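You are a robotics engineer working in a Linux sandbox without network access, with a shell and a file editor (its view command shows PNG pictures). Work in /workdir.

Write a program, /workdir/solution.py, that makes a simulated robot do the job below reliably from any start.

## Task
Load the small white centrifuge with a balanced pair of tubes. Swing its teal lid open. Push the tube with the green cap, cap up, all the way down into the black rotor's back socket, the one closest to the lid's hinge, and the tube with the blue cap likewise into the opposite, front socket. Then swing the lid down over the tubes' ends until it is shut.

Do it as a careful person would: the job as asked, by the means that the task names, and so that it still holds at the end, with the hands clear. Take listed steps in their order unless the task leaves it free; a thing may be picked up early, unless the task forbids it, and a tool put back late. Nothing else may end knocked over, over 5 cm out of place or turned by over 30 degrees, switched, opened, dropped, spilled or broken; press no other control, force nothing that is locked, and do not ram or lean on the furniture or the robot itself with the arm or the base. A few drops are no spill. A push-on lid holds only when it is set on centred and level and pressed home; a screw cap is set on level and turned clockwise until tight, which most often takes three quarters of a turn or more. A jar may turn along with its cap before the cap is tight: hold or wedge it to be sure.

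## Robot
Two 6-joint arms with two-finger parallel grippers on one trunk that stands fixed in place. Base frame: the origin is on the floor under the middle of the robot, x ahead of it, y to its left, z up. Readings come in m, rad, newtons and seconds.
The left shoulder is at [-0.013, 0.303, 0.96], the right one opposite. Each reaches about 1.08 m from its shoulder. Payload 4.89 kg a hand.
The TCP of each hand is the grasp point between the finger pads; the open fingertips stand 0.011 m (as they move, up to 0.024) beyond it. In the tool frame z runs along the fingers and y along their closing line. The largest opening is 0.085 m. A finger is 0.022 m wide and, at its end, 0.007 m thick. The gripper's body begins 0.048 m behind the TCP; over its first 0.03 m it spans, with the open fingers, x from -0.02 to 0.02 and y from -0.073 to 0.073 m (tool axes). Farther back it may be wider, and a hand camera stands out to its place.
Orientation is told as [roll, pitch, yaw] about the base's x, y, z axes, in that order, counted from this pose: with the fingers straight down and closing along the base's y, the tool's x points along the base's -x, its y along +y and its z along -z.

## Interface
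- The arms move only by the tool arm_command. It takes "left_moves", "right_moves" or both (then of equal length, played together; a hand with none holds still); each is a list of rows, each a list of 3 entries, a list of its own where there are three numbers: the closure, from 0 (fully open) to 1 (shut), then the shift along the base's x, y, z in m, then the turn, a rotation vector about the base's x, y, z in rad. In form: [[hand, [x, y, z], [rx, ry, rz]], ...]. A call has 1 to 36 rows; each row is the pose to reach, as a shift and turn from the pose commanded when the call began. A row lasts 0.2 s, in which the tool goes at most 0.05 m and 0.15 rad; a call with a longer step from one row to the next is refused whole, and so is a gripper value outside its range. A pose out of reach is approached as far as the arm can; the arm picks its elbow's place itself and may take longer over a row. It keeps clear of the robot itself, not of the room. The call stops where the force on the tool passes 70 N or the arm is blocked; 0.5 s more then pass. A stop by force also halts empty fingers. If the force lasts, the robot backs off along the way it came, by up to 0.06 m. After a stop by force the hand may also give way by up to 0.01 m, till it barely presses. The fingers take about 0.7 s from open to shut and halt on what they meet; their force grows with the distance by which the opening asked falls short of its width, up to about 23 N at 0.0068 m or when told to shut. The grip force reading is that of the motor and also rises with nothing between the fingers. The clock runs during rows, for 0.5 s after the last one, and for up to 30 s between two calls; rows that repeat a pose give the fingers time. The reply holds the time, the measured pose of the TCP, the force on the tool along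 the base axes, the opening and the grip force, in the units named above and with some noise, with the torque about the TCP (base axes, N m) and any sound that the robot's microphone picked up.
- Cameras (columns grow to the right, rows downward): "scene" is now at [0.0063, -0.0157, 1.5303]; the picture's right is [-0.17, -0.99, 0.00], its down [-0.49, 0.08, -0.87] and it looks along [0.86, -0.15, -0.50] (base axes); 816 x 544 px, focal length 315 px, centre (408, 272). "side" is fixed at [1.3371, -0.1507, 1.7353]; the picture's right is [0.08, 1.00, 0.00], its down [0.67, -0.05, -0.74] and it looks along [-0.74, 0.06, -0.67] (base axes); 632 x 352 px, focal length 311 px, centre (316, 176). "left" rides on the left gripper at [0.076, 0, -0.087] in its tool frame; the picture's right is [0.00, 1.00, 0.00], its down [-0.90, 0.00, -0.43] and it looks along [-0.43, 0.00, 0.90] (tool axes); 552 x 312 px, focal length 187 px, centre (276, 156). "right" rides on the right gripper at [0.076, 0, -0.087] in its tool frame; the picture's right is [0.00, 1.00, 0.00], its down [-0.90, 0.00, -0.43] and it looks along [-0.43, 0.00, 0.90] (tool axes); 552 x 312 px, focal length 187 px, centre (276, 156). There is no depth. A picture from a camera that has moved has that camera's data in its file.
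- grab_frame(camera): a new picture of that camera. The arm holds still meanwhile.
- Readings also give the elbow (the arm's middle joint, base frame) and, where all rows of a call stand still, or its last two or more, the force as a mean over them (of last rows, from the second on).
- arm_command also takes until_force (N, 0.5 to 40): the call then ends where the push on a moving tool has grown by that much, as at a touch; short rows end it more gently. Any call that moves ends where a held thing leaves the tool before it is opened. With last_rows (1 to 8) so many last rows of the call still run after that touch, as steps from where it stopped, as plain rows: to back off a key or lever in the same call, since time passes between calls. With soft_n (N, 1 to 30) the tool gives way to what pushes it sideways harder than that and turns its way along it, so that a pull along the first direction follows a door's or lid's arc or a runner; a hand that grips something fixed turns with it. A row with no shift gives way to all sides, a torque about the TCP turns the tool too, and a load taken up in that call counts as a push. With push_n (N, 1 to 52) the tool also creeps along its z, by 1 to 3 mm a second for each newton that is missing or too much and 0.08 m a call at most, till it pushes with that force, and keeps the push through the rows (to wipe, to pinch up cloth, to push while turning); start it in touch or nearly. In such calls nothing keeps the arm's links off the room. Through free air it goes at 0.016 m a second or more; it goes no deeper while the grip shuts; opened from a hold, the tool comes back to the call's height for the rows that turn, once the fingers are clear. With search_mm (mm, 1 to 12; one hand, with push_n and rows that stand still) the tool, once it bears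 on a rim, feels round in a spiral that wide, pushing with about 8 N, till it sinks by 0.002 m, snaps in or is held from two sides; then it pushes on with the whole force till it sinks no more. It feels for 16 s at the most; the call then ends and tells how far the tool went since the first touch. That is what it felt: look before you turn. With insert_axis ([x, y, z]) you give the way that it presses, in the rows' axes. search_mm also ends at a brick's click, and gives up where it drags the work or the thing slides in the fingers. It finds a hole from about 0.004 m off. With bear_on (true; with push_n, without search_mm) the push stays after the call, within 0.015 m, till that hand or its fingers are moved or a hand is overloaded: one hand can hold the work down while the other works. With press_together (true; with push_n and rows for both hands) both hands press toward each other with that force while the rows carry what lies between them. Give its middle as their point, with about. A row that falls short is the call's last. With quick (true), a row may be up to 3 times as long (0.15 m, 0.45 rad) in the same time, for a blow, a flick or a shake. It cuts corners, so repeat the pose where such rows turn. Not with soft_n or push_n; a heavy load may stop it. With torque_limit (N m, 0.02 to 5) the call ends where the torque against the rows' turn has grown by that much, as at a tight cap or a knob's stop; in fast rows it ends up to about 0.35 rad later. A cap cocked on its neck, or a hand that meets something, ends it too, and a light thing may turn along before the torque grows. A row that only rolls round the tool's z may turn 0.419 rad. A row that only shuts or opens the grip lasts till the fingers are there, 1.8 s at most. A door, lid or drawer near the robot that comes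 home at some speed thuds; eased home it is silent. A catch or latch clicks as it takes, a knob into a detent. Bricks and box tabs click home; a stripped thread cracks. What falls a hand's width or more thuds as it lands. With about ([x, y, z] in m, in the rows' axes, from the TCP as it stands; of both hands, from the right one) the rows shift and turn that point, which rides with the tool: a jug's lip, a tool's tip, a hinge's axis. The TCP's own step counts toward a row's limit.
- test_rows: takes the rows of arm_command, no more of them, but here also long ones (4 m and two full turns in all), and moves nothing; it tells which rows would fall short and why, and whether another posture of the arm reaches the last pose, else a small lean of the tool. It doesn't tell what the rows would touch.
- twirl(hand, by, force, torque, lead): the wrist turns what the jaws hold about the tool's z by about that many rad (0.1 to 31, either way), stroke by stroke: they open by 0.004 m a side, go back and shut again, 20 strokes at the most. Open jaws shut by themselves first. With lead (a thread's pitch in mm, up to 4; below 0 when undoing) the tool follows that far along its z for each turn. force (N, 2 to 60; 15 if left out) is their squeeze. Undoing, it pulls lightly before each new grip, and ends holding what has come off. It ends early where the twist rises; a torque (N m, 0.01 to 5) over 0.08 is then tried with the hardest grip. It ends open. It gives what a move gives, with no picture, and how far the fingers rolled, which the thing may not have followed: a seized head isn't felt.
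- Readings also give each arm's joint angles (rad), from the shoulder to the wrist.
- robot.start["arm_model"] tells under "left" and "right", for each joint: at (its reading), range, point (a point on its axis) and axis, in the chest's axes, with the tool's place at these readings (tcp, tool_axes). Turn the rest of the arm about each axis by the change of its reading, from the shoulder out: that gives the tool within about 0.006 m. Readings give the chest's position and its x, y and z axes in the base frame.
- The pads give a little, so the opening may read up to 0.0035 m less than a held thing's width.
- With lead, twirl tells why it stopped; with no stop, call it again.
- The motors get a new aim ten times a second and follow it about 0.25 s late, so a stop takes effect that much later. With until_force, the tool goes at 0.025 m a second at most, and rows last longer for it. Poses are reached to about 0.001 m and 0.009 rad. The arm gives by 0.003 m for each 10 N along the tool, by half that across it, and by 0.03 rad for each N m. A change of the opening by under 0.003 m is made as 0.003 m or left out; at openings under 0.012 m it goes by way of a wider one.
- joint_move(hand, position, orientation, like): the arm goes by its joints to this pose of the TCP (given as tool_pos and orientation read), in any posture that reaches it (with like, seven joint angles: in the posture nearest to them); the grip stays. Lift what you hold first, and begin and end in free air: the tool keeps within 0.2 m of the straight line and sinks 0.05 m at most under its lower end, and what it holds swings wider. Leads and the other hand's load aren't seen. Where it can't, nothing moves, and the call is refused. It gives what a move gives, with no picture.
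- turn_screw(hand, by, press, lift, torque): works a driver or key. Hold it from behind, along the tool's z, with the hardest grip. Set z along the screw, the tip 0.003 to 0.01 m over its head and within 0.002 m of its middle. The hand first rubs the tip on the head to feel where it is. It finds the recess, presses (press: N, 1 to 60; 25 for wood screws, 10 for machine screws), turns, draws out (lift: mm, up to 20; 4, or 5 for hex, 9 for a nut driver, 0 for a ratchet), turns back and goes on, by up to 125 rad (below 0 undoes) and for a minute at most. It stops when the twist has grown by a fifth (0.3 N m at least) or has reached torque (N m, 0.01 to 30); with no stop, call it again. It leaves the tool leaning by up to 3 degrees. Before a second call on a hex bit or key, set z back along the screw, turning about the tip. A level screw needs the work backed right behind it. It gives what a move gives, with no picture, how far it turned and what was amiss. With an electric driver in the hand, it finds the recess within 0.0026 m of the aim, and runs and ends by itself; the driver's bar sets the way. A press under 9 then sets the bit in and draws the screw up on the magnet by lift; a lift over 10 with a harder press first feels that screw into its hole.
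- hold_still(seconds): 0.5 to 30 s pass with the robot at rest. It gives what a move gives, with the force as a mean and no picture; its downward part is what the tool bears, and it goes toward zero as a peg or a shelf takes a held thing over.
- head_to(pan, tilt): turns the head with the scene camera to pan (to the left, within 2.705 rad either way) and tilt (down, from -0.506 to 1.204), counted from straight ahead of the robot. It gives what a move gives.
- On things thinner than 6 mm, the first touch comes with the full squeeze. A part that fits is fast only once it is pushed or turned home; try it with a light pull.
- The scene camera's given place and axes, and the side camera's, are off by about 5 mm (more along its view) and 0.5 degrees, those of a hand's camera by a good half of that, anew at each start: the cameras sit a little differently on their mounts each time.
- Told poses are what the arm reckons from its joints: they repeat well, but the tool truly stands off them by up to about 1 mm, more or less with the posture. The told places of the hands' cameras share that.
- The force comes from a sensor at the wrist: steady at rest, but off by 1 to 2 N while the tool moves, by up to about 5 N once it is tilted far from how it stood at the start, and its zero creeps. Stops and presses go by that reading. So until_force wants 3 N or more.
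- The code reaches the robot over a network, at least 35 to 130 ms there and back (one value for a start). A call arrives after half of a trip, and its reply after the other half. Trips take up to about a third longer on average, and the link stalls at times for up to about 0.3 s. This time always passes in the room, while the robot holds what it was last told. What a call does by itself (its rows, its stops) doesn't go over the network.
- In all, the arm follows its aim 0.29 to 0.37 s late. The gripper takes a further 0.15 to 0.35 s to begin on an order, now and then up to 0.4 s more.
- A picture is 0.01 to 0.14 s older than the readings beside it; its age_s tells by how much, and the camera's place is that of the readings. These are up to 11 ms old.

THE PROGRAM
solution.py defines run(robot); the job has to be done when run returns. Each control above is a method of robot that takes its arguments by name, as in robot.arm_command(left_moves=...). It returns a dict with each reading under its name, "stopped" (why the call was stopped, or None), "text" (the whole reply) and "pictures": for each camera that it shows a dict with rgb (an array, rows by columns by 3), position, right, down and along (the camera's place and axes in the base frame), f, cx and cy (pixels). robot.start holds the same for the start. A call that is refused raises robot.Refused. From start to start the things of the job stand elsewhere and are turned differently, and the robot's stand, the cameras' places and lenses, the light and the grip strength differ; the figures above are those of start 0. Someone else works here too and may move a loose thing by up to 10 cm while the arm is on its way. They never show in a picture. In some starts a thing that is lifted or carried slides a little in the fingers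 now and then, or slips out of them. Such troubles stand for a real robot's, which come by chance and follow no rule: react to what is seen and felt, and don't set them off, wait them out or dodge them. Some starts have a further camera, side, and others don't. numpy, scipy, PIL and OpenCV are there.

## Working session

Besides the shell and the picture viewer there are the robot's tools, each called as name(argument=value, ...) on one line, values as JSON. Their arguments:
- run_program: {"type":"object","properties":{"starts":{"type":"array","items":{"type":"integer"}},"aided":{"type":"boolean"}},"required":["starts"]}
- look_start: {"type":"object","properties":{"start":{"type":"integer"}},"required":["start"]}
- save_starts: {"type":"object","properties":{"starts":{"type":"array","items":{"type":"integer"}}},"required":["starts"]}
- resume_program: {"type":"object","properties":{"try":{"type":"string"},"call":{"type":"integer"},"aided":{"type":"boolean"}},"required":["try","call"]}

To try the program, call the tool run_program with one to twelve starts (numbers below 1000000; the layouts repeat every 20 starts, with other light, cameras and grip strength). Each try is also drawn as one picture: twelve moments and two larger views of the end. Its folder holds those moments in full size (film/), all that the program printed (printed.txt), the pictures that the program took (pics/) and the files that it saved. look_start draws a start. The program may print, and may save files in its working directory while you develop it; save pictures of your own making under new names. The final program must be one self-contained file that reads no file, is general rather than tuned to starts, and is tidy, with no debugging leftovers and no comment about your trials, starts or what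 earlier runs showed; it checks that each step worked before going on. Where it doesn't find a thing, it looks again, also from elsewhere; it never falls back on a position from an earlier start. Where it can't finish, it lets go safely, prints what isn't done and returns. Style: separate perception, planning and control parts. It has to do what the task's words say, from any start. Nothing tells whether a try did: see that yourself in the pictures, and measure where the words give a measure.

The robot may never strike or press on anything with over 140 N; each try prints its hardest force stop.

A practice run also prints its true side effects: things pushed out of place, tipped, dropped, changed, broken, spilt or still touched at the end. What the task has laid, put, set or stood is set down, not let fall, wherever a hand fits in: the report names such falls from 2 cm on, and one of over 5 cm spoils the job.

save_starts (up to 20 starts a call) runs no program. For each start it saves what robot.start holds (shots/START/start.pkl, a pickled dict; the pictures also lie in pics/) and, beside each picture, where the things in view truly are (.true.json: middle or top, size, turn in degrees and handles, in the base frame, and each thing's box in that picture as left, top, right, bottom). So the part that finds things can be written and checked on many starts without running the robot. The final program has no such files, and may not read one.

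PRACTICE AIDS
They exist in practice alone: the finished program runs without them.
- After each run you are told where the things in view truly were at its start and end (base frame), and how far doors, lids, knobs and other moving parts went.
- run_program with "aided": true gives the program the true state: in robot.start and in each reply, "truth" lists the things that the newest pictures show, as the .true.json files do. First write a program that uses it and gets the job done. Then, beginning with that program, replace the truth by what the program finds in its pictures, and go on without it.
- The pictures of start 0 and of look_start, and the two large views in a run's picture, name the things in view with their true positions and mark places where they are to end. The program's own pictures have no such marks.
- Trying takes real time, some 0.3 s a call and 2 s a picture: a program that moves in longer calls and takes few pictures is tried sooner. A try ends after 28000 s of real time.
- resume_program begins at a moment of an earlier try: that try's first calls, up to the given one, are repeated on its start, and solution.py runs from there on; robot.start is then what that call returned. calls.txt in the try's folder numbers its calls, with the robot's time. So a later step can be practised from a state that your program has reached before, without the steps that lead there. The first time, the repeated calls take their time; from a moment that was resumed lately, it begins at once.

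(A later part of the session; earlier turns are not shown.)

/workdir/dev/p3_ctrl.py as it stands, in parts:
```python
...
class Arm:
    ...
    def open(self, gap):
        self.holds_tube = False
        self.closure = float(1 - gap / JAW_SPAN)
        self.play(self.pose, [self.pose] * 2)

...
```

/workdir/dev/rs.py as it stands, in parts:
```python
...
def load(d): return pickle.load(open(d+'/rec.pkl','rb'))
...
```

run_program(starts=[14,0,8,9,3,4,5,6], aided=true)

```text
start 14: the program ran to its end; ended at 255 s after 136 calls; force stops 0; side effects: none; picture: runs/010_start14/film.png
truly, at the start (base frame, m): centrifuge lid middle [0.885, -0.15, 0.957], turned to -0.0 degrees (shut 0.0, open 95.0); suspension tube middle [0.346, -0.19, 0.787], turned -180.0 degrees; suspension tube middle [0.346, -0.07, 0.787], turned -180.0 degrees
truly, at the end (base frame, m): centrifuge lid middle [0.885, -0.15, 0.957], turned to -0.0 degrees (shut 0.0, open 95.0); suspension tube middle [0.942, -0.15, 0.892], turned 89.0 degrees; suspension tube middle [0.818, -0.149, 0.892], turned 100.0 degrees; centrifuge timer dial middle [0.677, -0.22, 0.826], turned to 0.0 degrees (shut 0.0, open 120.0); centrifuge start key middle [0.664, -0.09, 0.802], slid to -0.0 (shut 0.0, open 0.003); suspension tube middle [0.346, -0.15, 0.787], turned 162.0 degrees; suspension tube middle [0.346, -0.11, 0.787], turned -170.0 degrees; mortar middle [0.7, -0.43, 0.785], turned 180.0 degrees; spin rack middle [0.346, -0.13, 0.76], turned -90.0 degrees; pestle middle [0.45, -0.41, 0.759], turned -70.0 degrees
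truly, parts that move: centrifuge lid turns from 0 (shut) to 95 (open) degrees: -0 at the start, -0 to 88.3 on the way, -0 at the end; centrifuge timer dial turns from 0 (shut) to 120 (open) degrees: 0 at the start, 0 to 0 on the way, 0 at the end; centrifuge start key slides from 0 (shut) to 3 (open) mm: -0 at the start, -0 to -0 on the way, -0 at the end; planetary mill timer dial turns from 0 (shut) to 120 (open) degrees: 0 at the start, 0 to 0 on the way, 0 at the end; centrifuge rotor turns from 0 (shut) to 360 (open) degrees: 0 at the start, -0.4 to 0.1 on the way, -0.4 at the end

start 0: the program ran to its end; ended at 251 s after 134 calls; force stops 0; side effects: none; picture: runs/010_start0/film.png
truly, at the start (base frame, m): centrifuge lid middle [0.935, -0.15, 0.957], turned to -0.0 degrees (shut 0.0, open 95.0); suspension tube middle [0.594, -0.19, 0.787], turned 180.0 degrees; suspension tube middle [0.594, -0.07, 0.787], turned 180.0 degrees
truly, at the end (base frame, m): centrifuge lid middle [0.935, -0.15, 0.957], turned to 0.0 degrees (shut 0.0, open 95.0); suspension tube middle [0.992, -0.15, 0.892], turned 90.0 degrees; suspension tube middle [0.868, -0.149, 0.892], turned 100.0 degrees; centrifuge timer dial middle [0.727, -0.22, 0.826], turned to 0.0 degrees (shut 0.0, open 120.0); suspension tube middle [0.594, -0.15, 0.787], turned 162.0 degrees; centrifuge start key middle [0.714, -0.09, 0.802], slid to -0.0 (shut 0.0, open 0.003); suspension tube middle [0.594, -0.11, 0.787], turned -170.0 degrees; spin rack middle [0.594, -0.13, 0.76], turned -90.0 degrees; mortar middle [0.75, -0.43, 0.785], turned 180.0 degrees; pestle middle [0.5, -0.41, 0.759], turned -70.0 degrees
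truly, parts that move: centrifuge lid turns from 0 (shut) to 95 (open) degrees: -0 at the start, -0 to 82.6 on the way, 0 at the end; centrifuge timer dial turns from 0 (shut) to 120 (open) degrees: 0 at the start, 0 to 0 on the way, 0 at the end; centrifuge start key slides from 0 (shut) to 3 (open) mm: -0 at the start, -0 to -0 on the way, -0 at the end; planetary mill timer dial turns from 0 (shut) to 120 (open) degrees: 0 at the start, 0 to 0 on the way, 0 at the end; centrifuge rotor turns from 0 (shut) to 360 (open) degrees: 0 at the start, -0.1 to 0 on the way, 0 at the end; milling pedestal second drawer slides from 0 (shut) to 330 (open) mm: 0 at the start, 0 to 0 on the way, 0 at the end; centrifuge power switch turns from -7 (shut) to 7 (open) degrees: -7 at the start, -7 to -7 on the way, -7 at the end

start 8: the program ran to its end; ended at 453 s after 215 calls; force stops 0; side effects: none; picture: runs/010_start8/film.png
truly, at the start (base frame, m): centrifuge lid middle [0.885, -0.2, 0.957], turned to -0.0 degrees (shut 0.0, open 95.0); suspension tube middle [0.47, -0.142, 0.787], turned -180.0 degrees; suspension tube middle [0.47, -0.022, 0.787], turned -180.0 degrees
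truly, at the end (base frame, m): centrifuge lid middle [0.885, -0.2, 0.957], turned to 0.0 degrees (shut 0.0, open 95.0); suspension tube middle [0.942, -0.2, 0.892], turned -104.0 degrees; suspension tube middle [0.818, -0.201, 0.892], turned 153.0 degrees; centrifuge timer dial middle [0.677, -0.27, 0.826], turned to 0.0 degrees (shut 0.0, open 120.0); centrifuge start key middle [0.664, -0.14, 0.802], slid to -0.0 (shut 0.0, open 0.003); suspension tube middle [0.468, -0.102, 0.787], turned 162.0 degrees; suspension tube middle [0.468, -0.062, 0.787], turned -172.0 degrees; spin rack middle [0.467, -0.082, 0.76], turned -92.0 degrees; mortar middle [0.7, -0.48, 0.785], turned 180.0 degrees; pestle middle [0.45, -0.46, 0.759], turned -70.0 degrees
truly, parts that move: centrifuge lid turns from 0 (shut) to 95 (open) degrees: -0 at the start, -0 to 88.4 on the way, 0 at the end; centrifuge timer dial turns from 0 (shut) to 120 (open) degrees: 0 at the start, 0 to 0 on the way, 0 at the end; centrifuge start key slides from 0 (shut) to 3 (open) mm: -0 at the start, -0 to -0 on the way, -0 at the end; planetary mill timer dial turns from 0 (shut) to 120 (open) degrees: 0 at the start, 0 to 0 on the way, 0 at the end; centrifuge rotor turns from 0 (shut) to 360 (open) degrees: 0 at the start, 0 to 0.6 on the way, 0.6 at the end; milling pedestal second drawer slides from 0 (shut) to 330 (open) mm: 0 at the start, 0 to 0 on the way, 0 at the end; planetary mill start key slides from 0 (shut) to 3 (open) mm: -0 at the start, -0 to -0 on the way, -0 at the end; centrifuge power switch turns from -7 (shut) to 7 (open) degrees: -7 at the start, -7 to -7 on the way, -7 at the end

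start 9: the program ran to its end; ended at 265 s after 135 calls; force stops 0; side effects: none; picture: runs/010_start9/film.png
truly, at the start (base frame, m): centrifuge lid middle [0.885, -0.2, 0.957], turned to -0.0 degrees (shut 0.0, open 95.0); suspension tube middle [0.47, -0.334, 0.787], turned 180.0 degrees; suspension tube middle [0.47, -0.214, 0.787], turned 180.0 degrees
truly, at the end (base frame, m): centrifuge lid middle [0.885, -0.2, 0.957], turned to 0.0 degrees (shut 0.0, open 95.0); suspension tube middle [0.941, -0.203, 0.892], turned -105.0 degrees; suspension tube middle [0.818, -0.201, 0.892], turned 100.0 degrees; centrifuge timer dial middle [0.677, -0.27, 0.826], turned to 0.0 degrees (shut 0.0, open 120.0); centrifuge start key middle [0.664, -0.14, 0.802], slid to -0.0 (shut 0.0, open 0.003); suspension tube middle [0.47, -0.254, 0.787], turned -170.0 degrees; suspension tube middle [0.47, -0.294, 0.787], turned 162.0 degrees; spin rack middle [0.47, -0.274, 0.76], turned -90.0 degrees; mortar middle [0.7, -0.48, 0.785], turned 180.0 degrees; pestle middle [0.45, -0.46, 0.759], turned -70.0 degrees
truly, parts that move: centrifuge lid turns from 0 (shut) to 95 (open) degrees: -0 at the start, -0 to 88.3 on the way, 0 at the end; centrifuge timer dial turns from 0 (shut) to 120 (open) degrees: 0 at the start, 0 to 0 on the way, 0 at the end; centrifuge start key slides from 0 (shut) to 3 (open) mm: -0 at the start, -0 to -0 on the way, -0 at the end; centrifuge power switch turns from -7 (shut) to 7 (open) degrees: -7 at the start, -7 to -7 on the way, -7 at the end; planetary mill timer dial turns from 0 (shut) to 120 (open) degrees: 0 at the start, 0 to 0 on the way, 0 at the end; centrifuge rotor turns from 0 (shut) to 360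 (open) degrees: 0 at the start, -0.2 to 0.3 on the way, -0.2 at the end; milling pedestal second drawer slides from 0 (shut) to 330 (open) mm: 0 at the start, 0 to 0 on the way, 0 at the end

start 3: the program ran to its end; ended at 251 s after 135 calls; force stops 0; side effects: none; picture: runs/010_start3/film.png
truly, at the start (base frame, m): centrifuge lid middle [0.885, -0.1, 0.957], turned to -0.0 degrees (shut 0.0, open 95.0); suspension tube middle [0.342, -0.14, 0.787], turned 180.0 degrees; suspension tube middle [0.342, -0.02, 0.787], turned 180.0 degrees
truly, at the end (base frame, m): centrifuge lid middle [0.885, -0.1, 0.957], turned to 0.0 degrees (shut 0.0, open 95.0); suspension tube middle [0.941, -0.101, 0.892], turned 89.0 degrees; suspension tube middle [0.817, -0.101, 0.892], turned 100.0 degrees; centrifuge timer dial middle [0.677, -0.17, 0.826], turned to 0.0 degrees (shut 0.0, open 120.0); centrifuge start key middle [0.664, -0.04, 0.802], slid to -0.0 (shut 0.0, open 0.003); suspension tube middle [0.342, -0.1, 0.787], turned 162.0 degrees; suspension tube middle [0.342, -0.06, 0.787], turned -170.0 degrees; mortar middle [0.7, -0.38, 0.785], turned 180.0 degrees; spin rack middle [0.342, -0.08, 0.76], turned -90.0 degrees; pestle middle [0.45, -0.36, 0.759], turned -70.0 degrees
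truly, parts that move: centrifuge lid turns from 0 (shut) to 95 (open) degrees: -0 at the start, -0 to 88.8 on the way, 0 at the end; centrifuge timer dial turns from 0 (shut) to 120 (open) degrees: 0 at the start, 0 to 0 on the way, 0 at the end; centrifuge start key slides from 0 (shut) to 3 (open) mm: -0 at the start, -0 to -0 on the way, -0 at the end; planetary mill timer dial turns from 0 (shut) to 120 (open) degrees: 0 at the start, 0 to 0 on the way, 0 at the end; centrifuge rotor turns from 0 (shut) to 360 (open) degrees: 0 at the start, -0.2 to 0.3 on the way, -0.2 at the end

start 4: the program ran to its end; ended at 255 s after 135 calls; force stops 0; side effects: none; picture: runs/010_start4/film.png
truly, at the start (base frame, m): centrifuge lid middle [0.885, -0.15, 0.957], turned to -0.0 degrees (shut 0.0, open 95.0); suspension tube middle [0.47, -0.241, 0.787], turned 180.0 degrees; suspension tube middle [0.47, -0.121, 0.787], turned 180.0 degrees
truly, at the end (base frame, m): centrifuge lid middle [0.885, -0.15, 0.957], turned to 0.0 degrees (shut 0.0, open 95.0); suspension tube middle [0.942, -0.149, 0.892], turned -101.0 degrees; suspension tube middle [0.816, -0.149, 0.892], turned 105.0 degrees; centrifuge timer dial middle [0.677, -0.22, 0.826], turned to 0.0 degrees (shut 0.0, open 120.0); centrifuge start key middle [0.664, -0.09, 0.802], slid to -0.0 (shut 0.0, open 0.003); suspension tube middle [0.47, -0.201, 0.787], turned 162.0 degrees; suspension tube middle [0.47, -0.161, 0.787], turned -170.0 degrees; spin rack middle [0.47, -0.181, 0.76], turned -90.0 degrees; mortar middle [0.7, -0.43, 0.785], turned 180.0 degrees; pestle middle [0.45, -0.41, 0.759], turned -70.0 degrees
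truly, parts that move: centrifuge lid turns from 0 (shut) to 95 (open) degrees: -0 at the start, -0 to 89.2 on the way, 0 at the end; centrifuge timer dial turns from 0 (shut) to 120 (open) degrees: 0 at the start, 0 to 0 on the way, 0 at the end; centrifuge start key slides from 0 (shut) to 3 (open) mm: -0 at the start, -0 to -0 on the way, -0 at the end; planetary mill timer dial turns from 0 (shut) to 120 (open) degrees: 0 at the start, 0 to 0 on the way, 0 at the end; powder bench breaker lever turns from -28 (shut) to 28 (open) degrees: 28 at the start, 28 to 28 on the way, 28 at the end; centrifuge rotor turns from 0 (shut) to 360 (open) degrees: 0 at the start, -0.1 to 0 on the way, -0.1 at the end; milling pedestal second drawer slides from 0 (shut) to 330 (open) mm: 0 at the start, 0 to 0 on the way, 0 at the end

start 5: the program ran to its end; ended at 249 s after 135 calls; force stops 0; side effects: none; picture: runs/010_start5/film.png
truly, at the start (base frame, m): centrifuge lid middle [0.885, -0.15, 0.957], turned to -0.0 degrees (shut 0.0, open 95.0); suspension tube middle [0.427, -0.19, 0.787], turned 180.0 degrees; suspension tube middle [0.427, -0.07, 0.787], turned 180.0 degrees
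truly, at the end (base frame, m): centrifuge lid middle [0.885, -0.15, 0.957], turned to -0.0 degrees (shut 0.0, open 95.0); suspension tube middle [0.943, -0.151, 0.892], turned 90.0 degrees; suspension tube middle [0.819, -0.152, 0.892], turned 101.0 degrees; centrifuge timer dial middle [0.677, -0.22, 0.826], turned to 0.0 degrees (shut 0.0, open 120.0); centrifuge start key middle [0.664, -0.09, 0.802], slid to -0.0 (shut 0.0, open 0.003); suspension tube middle [0.427, -0.15, 0.787], turned 162.0 degrees; suspension tube middle [0.427, -0.11, 0.787], turned -170.0 degrees; spin rack middle [0.427, -0.13, 0.76], turned -90.0 degrees; mortar middle [0.7, -0.43, 0.785], turned 180.0 degrees; pestle middle [0.45, -0.41, 0.759], turned -70.0 degrees
truly, parts that move: centrifuge lid turns from 0 (shut) to 95 (open) degrees: -0 at the start, -0 to 88.4 on the way, -0 at the end; centrifuge timer dial turns from 0 (shut) to 120 (open) degrees: 0 at the start, 0 to 0 on the way, 0 at the end; centrifuge start key slides from 0 (shut) to 3 (open) mm: -0 at the start, -0 to -0 on the way, -0 at the end; planetary mill timer dial turns from 0 (shut) to 120 (open) degrees: 0 at the start, 0 to 0 on the way, 0 at the end; powder bench breaker lever turns from -28 (shut) to 28 (open) degrees: 28 at the start, 28 to 28 on the way, 28 at the end; centrifuge rotor turns from 0 (shut) to 360 (open) degrees: 0 at the start, 0 to 0.2 on the way, 0.2 at the end; milling pedestal second drawer slides from 0 (shut) to 330 (open) mm: 0 at the start, 0 to 0 on the way, 0 at the end

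start 6: the program ran to its end; ended at 263 s after 137 calls; force stops 0; side effects: none; picture: runs/010_start6/film.png
truly, at the start (base frame, m): centrifuge lid middle [0.885, -0.15, 0.957], turned to -0.0 degrees (shut 0.0, open 95.0); suspension tube middle [0.365, -0.19, 0.787], turned 180.0 degrees; suspension tube middle [0.365, -0.07, 0.787], turned 180.0 degrees
truly, at the end (base frame, m): centrifuge lid middle [0.885, -0.15, 0.957], turned to -0.0 degrees (shut 0.0, open 95.0); suspension tube middle [0.941, -0.15, 0.892], turned -100.0 degrees; suspension tube middle [0.818, -0.15, 0.892], turned 100.0 degrees; centrifuge timer dial middle [0.677, -0.22, 0.826], turned to -0.0 degrees (shut 0.0, open 120.0); centrifuge start key middle [0.664, -0.09, 0.802], slid to -0.0 (shut 0.0, open 0.003); suspension tube middle [0.365, -0.15, 0.787], turned 162.0 degrees; suspension tube middle [0.365, -0.11, 0.787], turned -170.0 degrees; spin rack middle [0.365, -0.13, 0.76], turned -90.0 degrees; mortar middle [0.7, -0.43, 0.785], turned 180.0 degrees; pestle middle [0.45, -0.41, 0.759], turned -70.0 degrees
truly, parts that move: centrifuge lid turns from 0 (shut) to 95 (open) degrees: -0 at the start, -0 to 88.8 on the way, -0 at the end; centrifuge timer dial turns from 0 (shut) to 120 (open) degrees: -0 at the start, -0 to -0 on the way, -0 at the end; centrifuge start key slides from 0 (shut) to 3 (open) mm: -0 at the start, -0 to -0 on the way, -0 at the end; planetary mill timer dial turns from 0 (shut) to 120 (open) degrees: 0 at the start, 0 to 0 on the way, 0 at the end; centrifuge rotor turns from 0 (shut) to 360 (open) degrees: 0 at the start, 0 to 0 on the way, 0 at the end; milling pedestal second drawer slides from 0 (shut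) to 330 (open) mm: 0 at the start, 0 to 0 on the way, 0 at the end
```

```bash
cd /workdir/dev && cat > ev.py <<'E'
import sys,glob,pickle,numpy as np
from rs import short
np.set_printoptions(precision=3,suppress=True,linewidth=200)
# compact event summary
for d in sorted(sum([glob.glob('/workdir/runs/'+a+'*') for a in sys.argv[1:]],[])):
    rec=pickle.load(open(d+'/rec.pkl','rb')); n=0; out=[]; last=None
    for e in rec[1:]:
        if e['name']=='spy':
            if e['fn']=='fit_tube': out.append('%s%s%s(%.1f)'%(e['args'][0][0],e['out'][0]['cap'],'' if e['out'][0]['axis'][2]>.999 else np.round(e['out'][0]['axis'],2),e['out'][1]))
            if e['fn']=='grip_for': out.append('grip:%s'%(e['out'] and '%.0f'%np.degrees(e['out']['slant'])))
            if e['fn']=='lid_angle': out.append('lid:%s'%(e['out'] and '%.1f'%np.degrees(e['out'])))
            continue
        n+=1; st=e['stack']; ph=next((s for s in ('search_bench','inspect_rotor','pick','insert','push_home','set_down','nudge','shut_lid','open_lid') if s in st),None)
        if ph and ph!=last: out.append('\n   %d %s'%(n,ph) if ph in('inspect_rotor','shut_lid') else '%d %s'%(n,ph)); last=ph
        s=e['reply'].get('stopped')
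        if s and 'force on the tool changed' not in s: out.append('!!%d %s'%(n,s[:70]))
    print(d[-12:],' '.join(out))
E
python3 ev.py 010_start8 010_start9 010_start6; python3 rs.py ../runs/010_start8 56 150 | cut -c1-200 | grep -v "look right" | grep -v look_from
```

```text
s/010_start6 8 open_lid lid:88.7 
   34 inspect_rotor 41 search_bench g[ 0.364 -0.19   0.824](1.9) grip:18 52 pick 58 insert 60 push_home 
   64 inspect_rotor g[ 0.941 -0.15   0.929](1.6) 71 search_bench b[ 0.364 -0.07   0.824](1.8) grip:15 82 pick 88 insert 90 push_home 
   94 inspect_rotor g[ 0.941 -0.15   0.929](1.6) b[ 0.818 -0.149  0.929](1.6) 
   101 shut_lid lid:89.0 lid:-0.6
s/010_start8 8 open_lid lid:88.5 
   34 inspect_rotor 41 search_bench g[ 0.471 -0.142  0.823](1.8) grip:15 52 pick 58 insert 60 push_home 
   64 inspect_rotor g[ 0.942 -0.2    0.928](1.7) 71 search_bench b[ 0.471 -0.022  0.823](1.6) grip:15 82 pick 88 insert !!88 stopped in row 24 (right hand): the held thing left the tool; the comm 
   89 inspect_rotor g[ 0.942 -0.2    0.928](1.6) 96 search_bench b[ 0.564 -0.13   0.751][ 1.   -0.06  0.  ](1.8) grip:70 107 pick 113 set_down !!114 stopped in row 4 (right hand): the held thing left the tool; the comma 
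   115 inspect_rotor g[ 0.942 -0.2    0.928](1.7) 122 search_bench b[ 0.525 -0.252  0.751][0.48 0.87 0.  ](1.8) grip:55 133 pick 139 set_down 
   144 inspect_rotor g[ 0.943 -0.2    0.928](1.7) 151 search_bench b[ 0.408 -0.247  0.818](1.8) grip:15 162 pick 168 insert 170 push_home 
   174 inspect_rotor g[ 0.943 -0.2    0.928](1.7) b[ 0.819 -0.202  0.928](1.7) 
   181 shut_lid lid:88.8 lid:-0.6
s/010_start9 8 open_lid lid:88.5 
   34 inspect_rotor 41 search_bench g[ 0.469 -0.335  0.824](1.9) grip:15 52 pick 58 insert 60 push_home 
   64 inspect_rotor g[ 0.94  -0.203  0.929](1.6) 71 search_bench b[ 0.47  -0.215  0.823](1.9) grip:15 82 pick 88 insert 90 push_home 
   94 inspect_rotor g[ 0.94  -0.203  0.929](1.5) b[ 0.818 -0.201  0.929](1.7) 
   101 shut_lid lid:88.8 lid:-0.6
56 106 load_tubes/advance/pick/feel r 13 [ 0.4699 -0.1425  0.8229] F [1.2 0.  0.5] w 0.0420  
57 108 load_tubes/advance/pick/close/open r 2 [ 0.4699 -0.1424  0.8229] F [ 1.4 -0.3  0.4] w 0.0219  
58 115 load_tubes/advance/insert/move r 31 [ 0.9428 -0.2009  0.9866] F [0.2 0.9 0.1] w 0.0216  
59 118 load_tubes/advance/insert/feel r 16 [ 0.9431 -0.2007  0.9302] F [0.5 0.5 1.4] w 0.0216 stopped in row 15 (right hand): the force on the tool change 
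60 120 load_tubes/advance/push_home/feel r 10 [ 0.9428 -0.2005  0.9302] F [0.2 0.7 2.5] w 0.0216 stopped in row 4 (right hand): the force on the tool changed 
61 122 load_tubes/advance/release/open r 2 [ 0.9427 -0.2005  0.9294] F [0.  0.9 0.3] w 0.0423  
62 123 load_tubes/advance/release/move r 6 [ 0.9333 -0.2014  0.9837] F [ 0.6  0.6 -0.3] w 0.0423  
63 124 load_tubes/advance/release/move r 2 [ 0.9337 -0.2014  0.9936] F [-0.2  0.5 -0.2] w 0.0423  
64 126 load_tubes/inspect_rotor/open r 2 [ 0.9336 -0.2014  0.9937] F [-0.2  0.6  0. ] w 0.0849  
      spy fit_rotor [] [ 0.8806 -0.2005  0.8888  0.0056 -0.    ] [0.91] [-0.3  0.  -0.2 -1.  -1.3 -1.2] dt 0.2
      spy fit_tube ['green'] cap [ 0.9423 -0.2003  0.9278] axis [0. 0. 1.] 1.685 dt 0.2
71 141 load_tubes/search_bench/open r 2 [ 0.8708 -0.1997  1.0005] F [0.5 0.9 0. ] w 0.0849  
      spy fit_tube ['blue'] cap [ 0.4705 -0.0224  0.8226] axis [0. 0. 1.] 1.635 dt 0.2
      spy fit_rack [] [ 0.4709 -0.0832  0.7394  1.5707 -0.    ] dt 0.1
      spy grip_for [] at [ 0.4705 -0.0224  0.8226] z [ 0.04  0.25 -0.97] x [-0.17 -0.95 -0.26] gap 0.042 slant 15 dt 0.1
82 165 load_tubes/advance/pick/open r 2 [ 0.4741 -0.0611  0.8954] F [ 0.   0.4 -0.1] w 0.0417  
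83 168 load_tubes/advance/pick/move r 12 [ 0.4687 -0.0316  0.9005] F [0.4 0.4 0.2] w 0.0417  
84 170 load_tubes/advance/pick/feel r 6 [ 0.4692 -0.0308  0.8758] F [0.4 0.2 0.3] w 0.0417  
      spy refit_tube ['blue'] cap [ 0.4704 -0.0225  0.8226] axis [0. 0. 1.] 1.0 dt 0.0
86 174 load_tubes/advance/pick/feel r 13 [ 0.4705 -0.0227  0.8229] F [0.  0.1 0.8] w 0.0417  
87 175 load_tubes/advance/pick/close/open r 2 [ 0.4705 -0.0227  0.823 ] F [0.1 0.2 1. ] w 0.0219  
88 181 load_tubes/advance/insert/move r 29 [ 0.713  -0.1472  1.0543] F [-0.2  1.1  0.8] w 0.0000 stopped in row 24 (right hand): the held thing left the tool thud
89 182 load_tubes/inspect_rotor/open r 2 [ 0.7131 -0.1473  1.054 ] F [-0.2  0.7  0.1] w 0.0852  
      spy fit_rotor [] [ 0.8808 -0.2005  0.8888  0.0064  0.    ] [0.92] [-0.3  0.  -0.1 -1.  -1.5 -1.3] dt 0.2
      spy fit_tube ['green'] cap [ 0.9425 -0.2005  0.9279] axis [0. 0. 1.] 1.637 dt 0.2
96 198 load_tubes/search_bench/open r 2 [ 0.8706 -0.1998  1.0007] F [0.  0.  0.2] w 0.0852  
      spy fit_tube ['blue'] cap [ 0.564  -0.1301  0.7505] axis [ 1.   -0.06  0.  ] 1.782 dt 0.3
      spy fit_rack [] [ 0.4678 -0.0827  0.7401  1.5541 -0.    ] dt 0.1
      spy grip_for [] at [ 0.535  -0.1283  0.7669] z [-0.34  0.02 -0.94] x [-0.94  0.06  0.34] gap 0.042 slant 70 dt 0.1
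107 222 load_tubes/advance/pick/open r 2 [ 0.5704 -0.1277  0.891 ] F [0.  0.3 0.1] w 0.0417  
108 228 load_tubes/advance/pick/move r 23 [ 0.5465 -0.129   0.9005] F [ 0.1 -0.5  0.2] w 0.0417  
109 232 load_tubes/advance/pick/feel r 18 [ 0.5479 -0.1293  0.82  ] F [ 0.7 -0.3  0.3] w 0.0417  
      spy refit_tube ['blue'] cap [ 0.5635 -0.1299  0.7505] axis [ 1.   -0.05 -0.  ] 0.974 dt 0.0
111 235 load_tubes/advance/pick/feel r 13 [ 0.5342 -0.1284  0.7671] F [ 0.3 -0.6 -0.5] w 0.0417  
112 237 load_tubes/advance/pick/close/open r 2 [ 0.5342 -0.1284  0.7672] F [ 0.3 -0.3 -0.2] w 0.0216  
      spy put_down [] at [ 0.5042 -0.2869  0.7685] z [-0.17 -0.3  -0.94] x [-0.47 -0.82  0.34] gap 0.042 slant 70 dt 0.0
113 243 load_tubes/advance/set_down/move r 28 [ 0.5041 -0.2864  0.8077] F [ 0.7 -0.2  0. ] w 0.0216  
114 244 load_tubes/advance/set_down/feel r 12 [ 0.5042 -0.2865  0.7895] F [ 0.7 -0.6  0.5] w 0.0000 stopped in row 4 (right hand): the held thing left the tool; 
115 246 load_tubes/inspect_rotor/open r 2 [ 0.5041 -0.2864  0.7895] F [ 0.7 -0.3  0.5] w 0.0852  
      spy fit_rotor [] [ 0.8809 -0.2004  0.8888  0.0055  0.    ] [0.93] [-0.4  0.  -0.1 -0.9 -1.6 -1.4] dt 0.2
      spy fit_tube ['green'] cap [ 0.9424 -0.2002  0.9278] axis [0. 0. 1.] 1.668 dt 0.3
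122 262 load_tubes/search_bench/open r 2 [ 0.8704 -0.1995  1.0009] F [0.4 0.3 0. ] w 0.0852  
      spy fit_tube ['blue'] cap [ 0.5248 -0.2522  0.751 ] axis [0.48 0.87 0.  ] 1.794 dt 0.3
      spy fit_rack [] [ 0.4672 -0.0829  0.7398  1.5454 -0.    ] dt 0.1
      spy grip_for [] at [ 0.5264 -0.2493  0.7671] z [-0.28 -0.5  -0.82] x [-0.4  -0.72  0.57] gap 0.042 slant 55 dt 0.1
133 286 load_tubes/advance/pick/open r 2 [ 0.523  -0.2515  0.8906] F [-0.5  0.7  0.1] w 0.0420  
134 290 load_tubes/advance/pick/move r 16 [ 0.5361 -0.2318  0.9003] F [ 0.9 -0.2  0.2] w 0.0420  
135 294 load_tubes/advance/pick/feel r 18 [ 0.536  -0.2318  0.8162] F [ 1.1 -0.7 -0.1] w 0.0420  
      spy refit_tube ['blue'] cap [ 0.5245 -0.2528  0.751 ] axis [0.48 0.88 0.  ] 1.0 dt 0.0
137 297 load_tubes/advance/pick/feel r 13 [ 0.5266 -0.2492  0.7667] F [ 1.4 -0.7  0.2] w 0.0420  
138 299 load_tubes/advance/pick/close/open r 2 [ 0.5266 -0.2491  0.7667] F [ 1.4 -0.5  0.3] w 0.0219  
      spy put_down [] at [ 0.391  -0.2428  0.8222] z [ 0.79 -0.21 -0.57] x [-0.55  0.15 -0.82] gap 0.042 slant 55 dt 0.0
139 306 load_tubes/advance/set_down/move r 32 [ 0.3906 -0.2426  0.8626] F [0.9 1.4 0.7] w 0.0219  
140 309 load_tubes/advance/set_down/feel r 13 [ 0.3912 -0.2435  0.8218] F [0.6 1.7 1.5] w 0.0216 stopped in row 11 (right hand): the force on the tool change 
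141 310 load_tubes/advance/release/open r 2 [ 0.3911 -0.2436  0.8218] F [0.5 1.5 0.5] w 0.0423  
142 312 load_tubes/advance/release/move r 6 [ 0.363  -0.2356  0.8619] F [ 0.4  1.9 -0.2] w 0.0423  
143 315 load_tubes/advance/release/move r 4 [ 0.3641 -0.2354  0.9937] F [0.3 1.9 1.5] w 0.0423  
144 317 load_tubes/inspect_rotor/open r 2 [ 0.3638 -0.2359  0.9936] F [0.  1.4 0.3] w 0.0852  
      spy fit_rotor [] [ 0.8807 -0.2004  0.8887  0.0062  0.    ] [0.92] [-0.4 -0.  -0.  -0.8 -1.8 -1.6] dt 0.2
      spy fit_tube ['green'] cap [ 0.9425 -0.2004  0.9275] axis [0. 0. 1.] 1.724 dt 0.2
```

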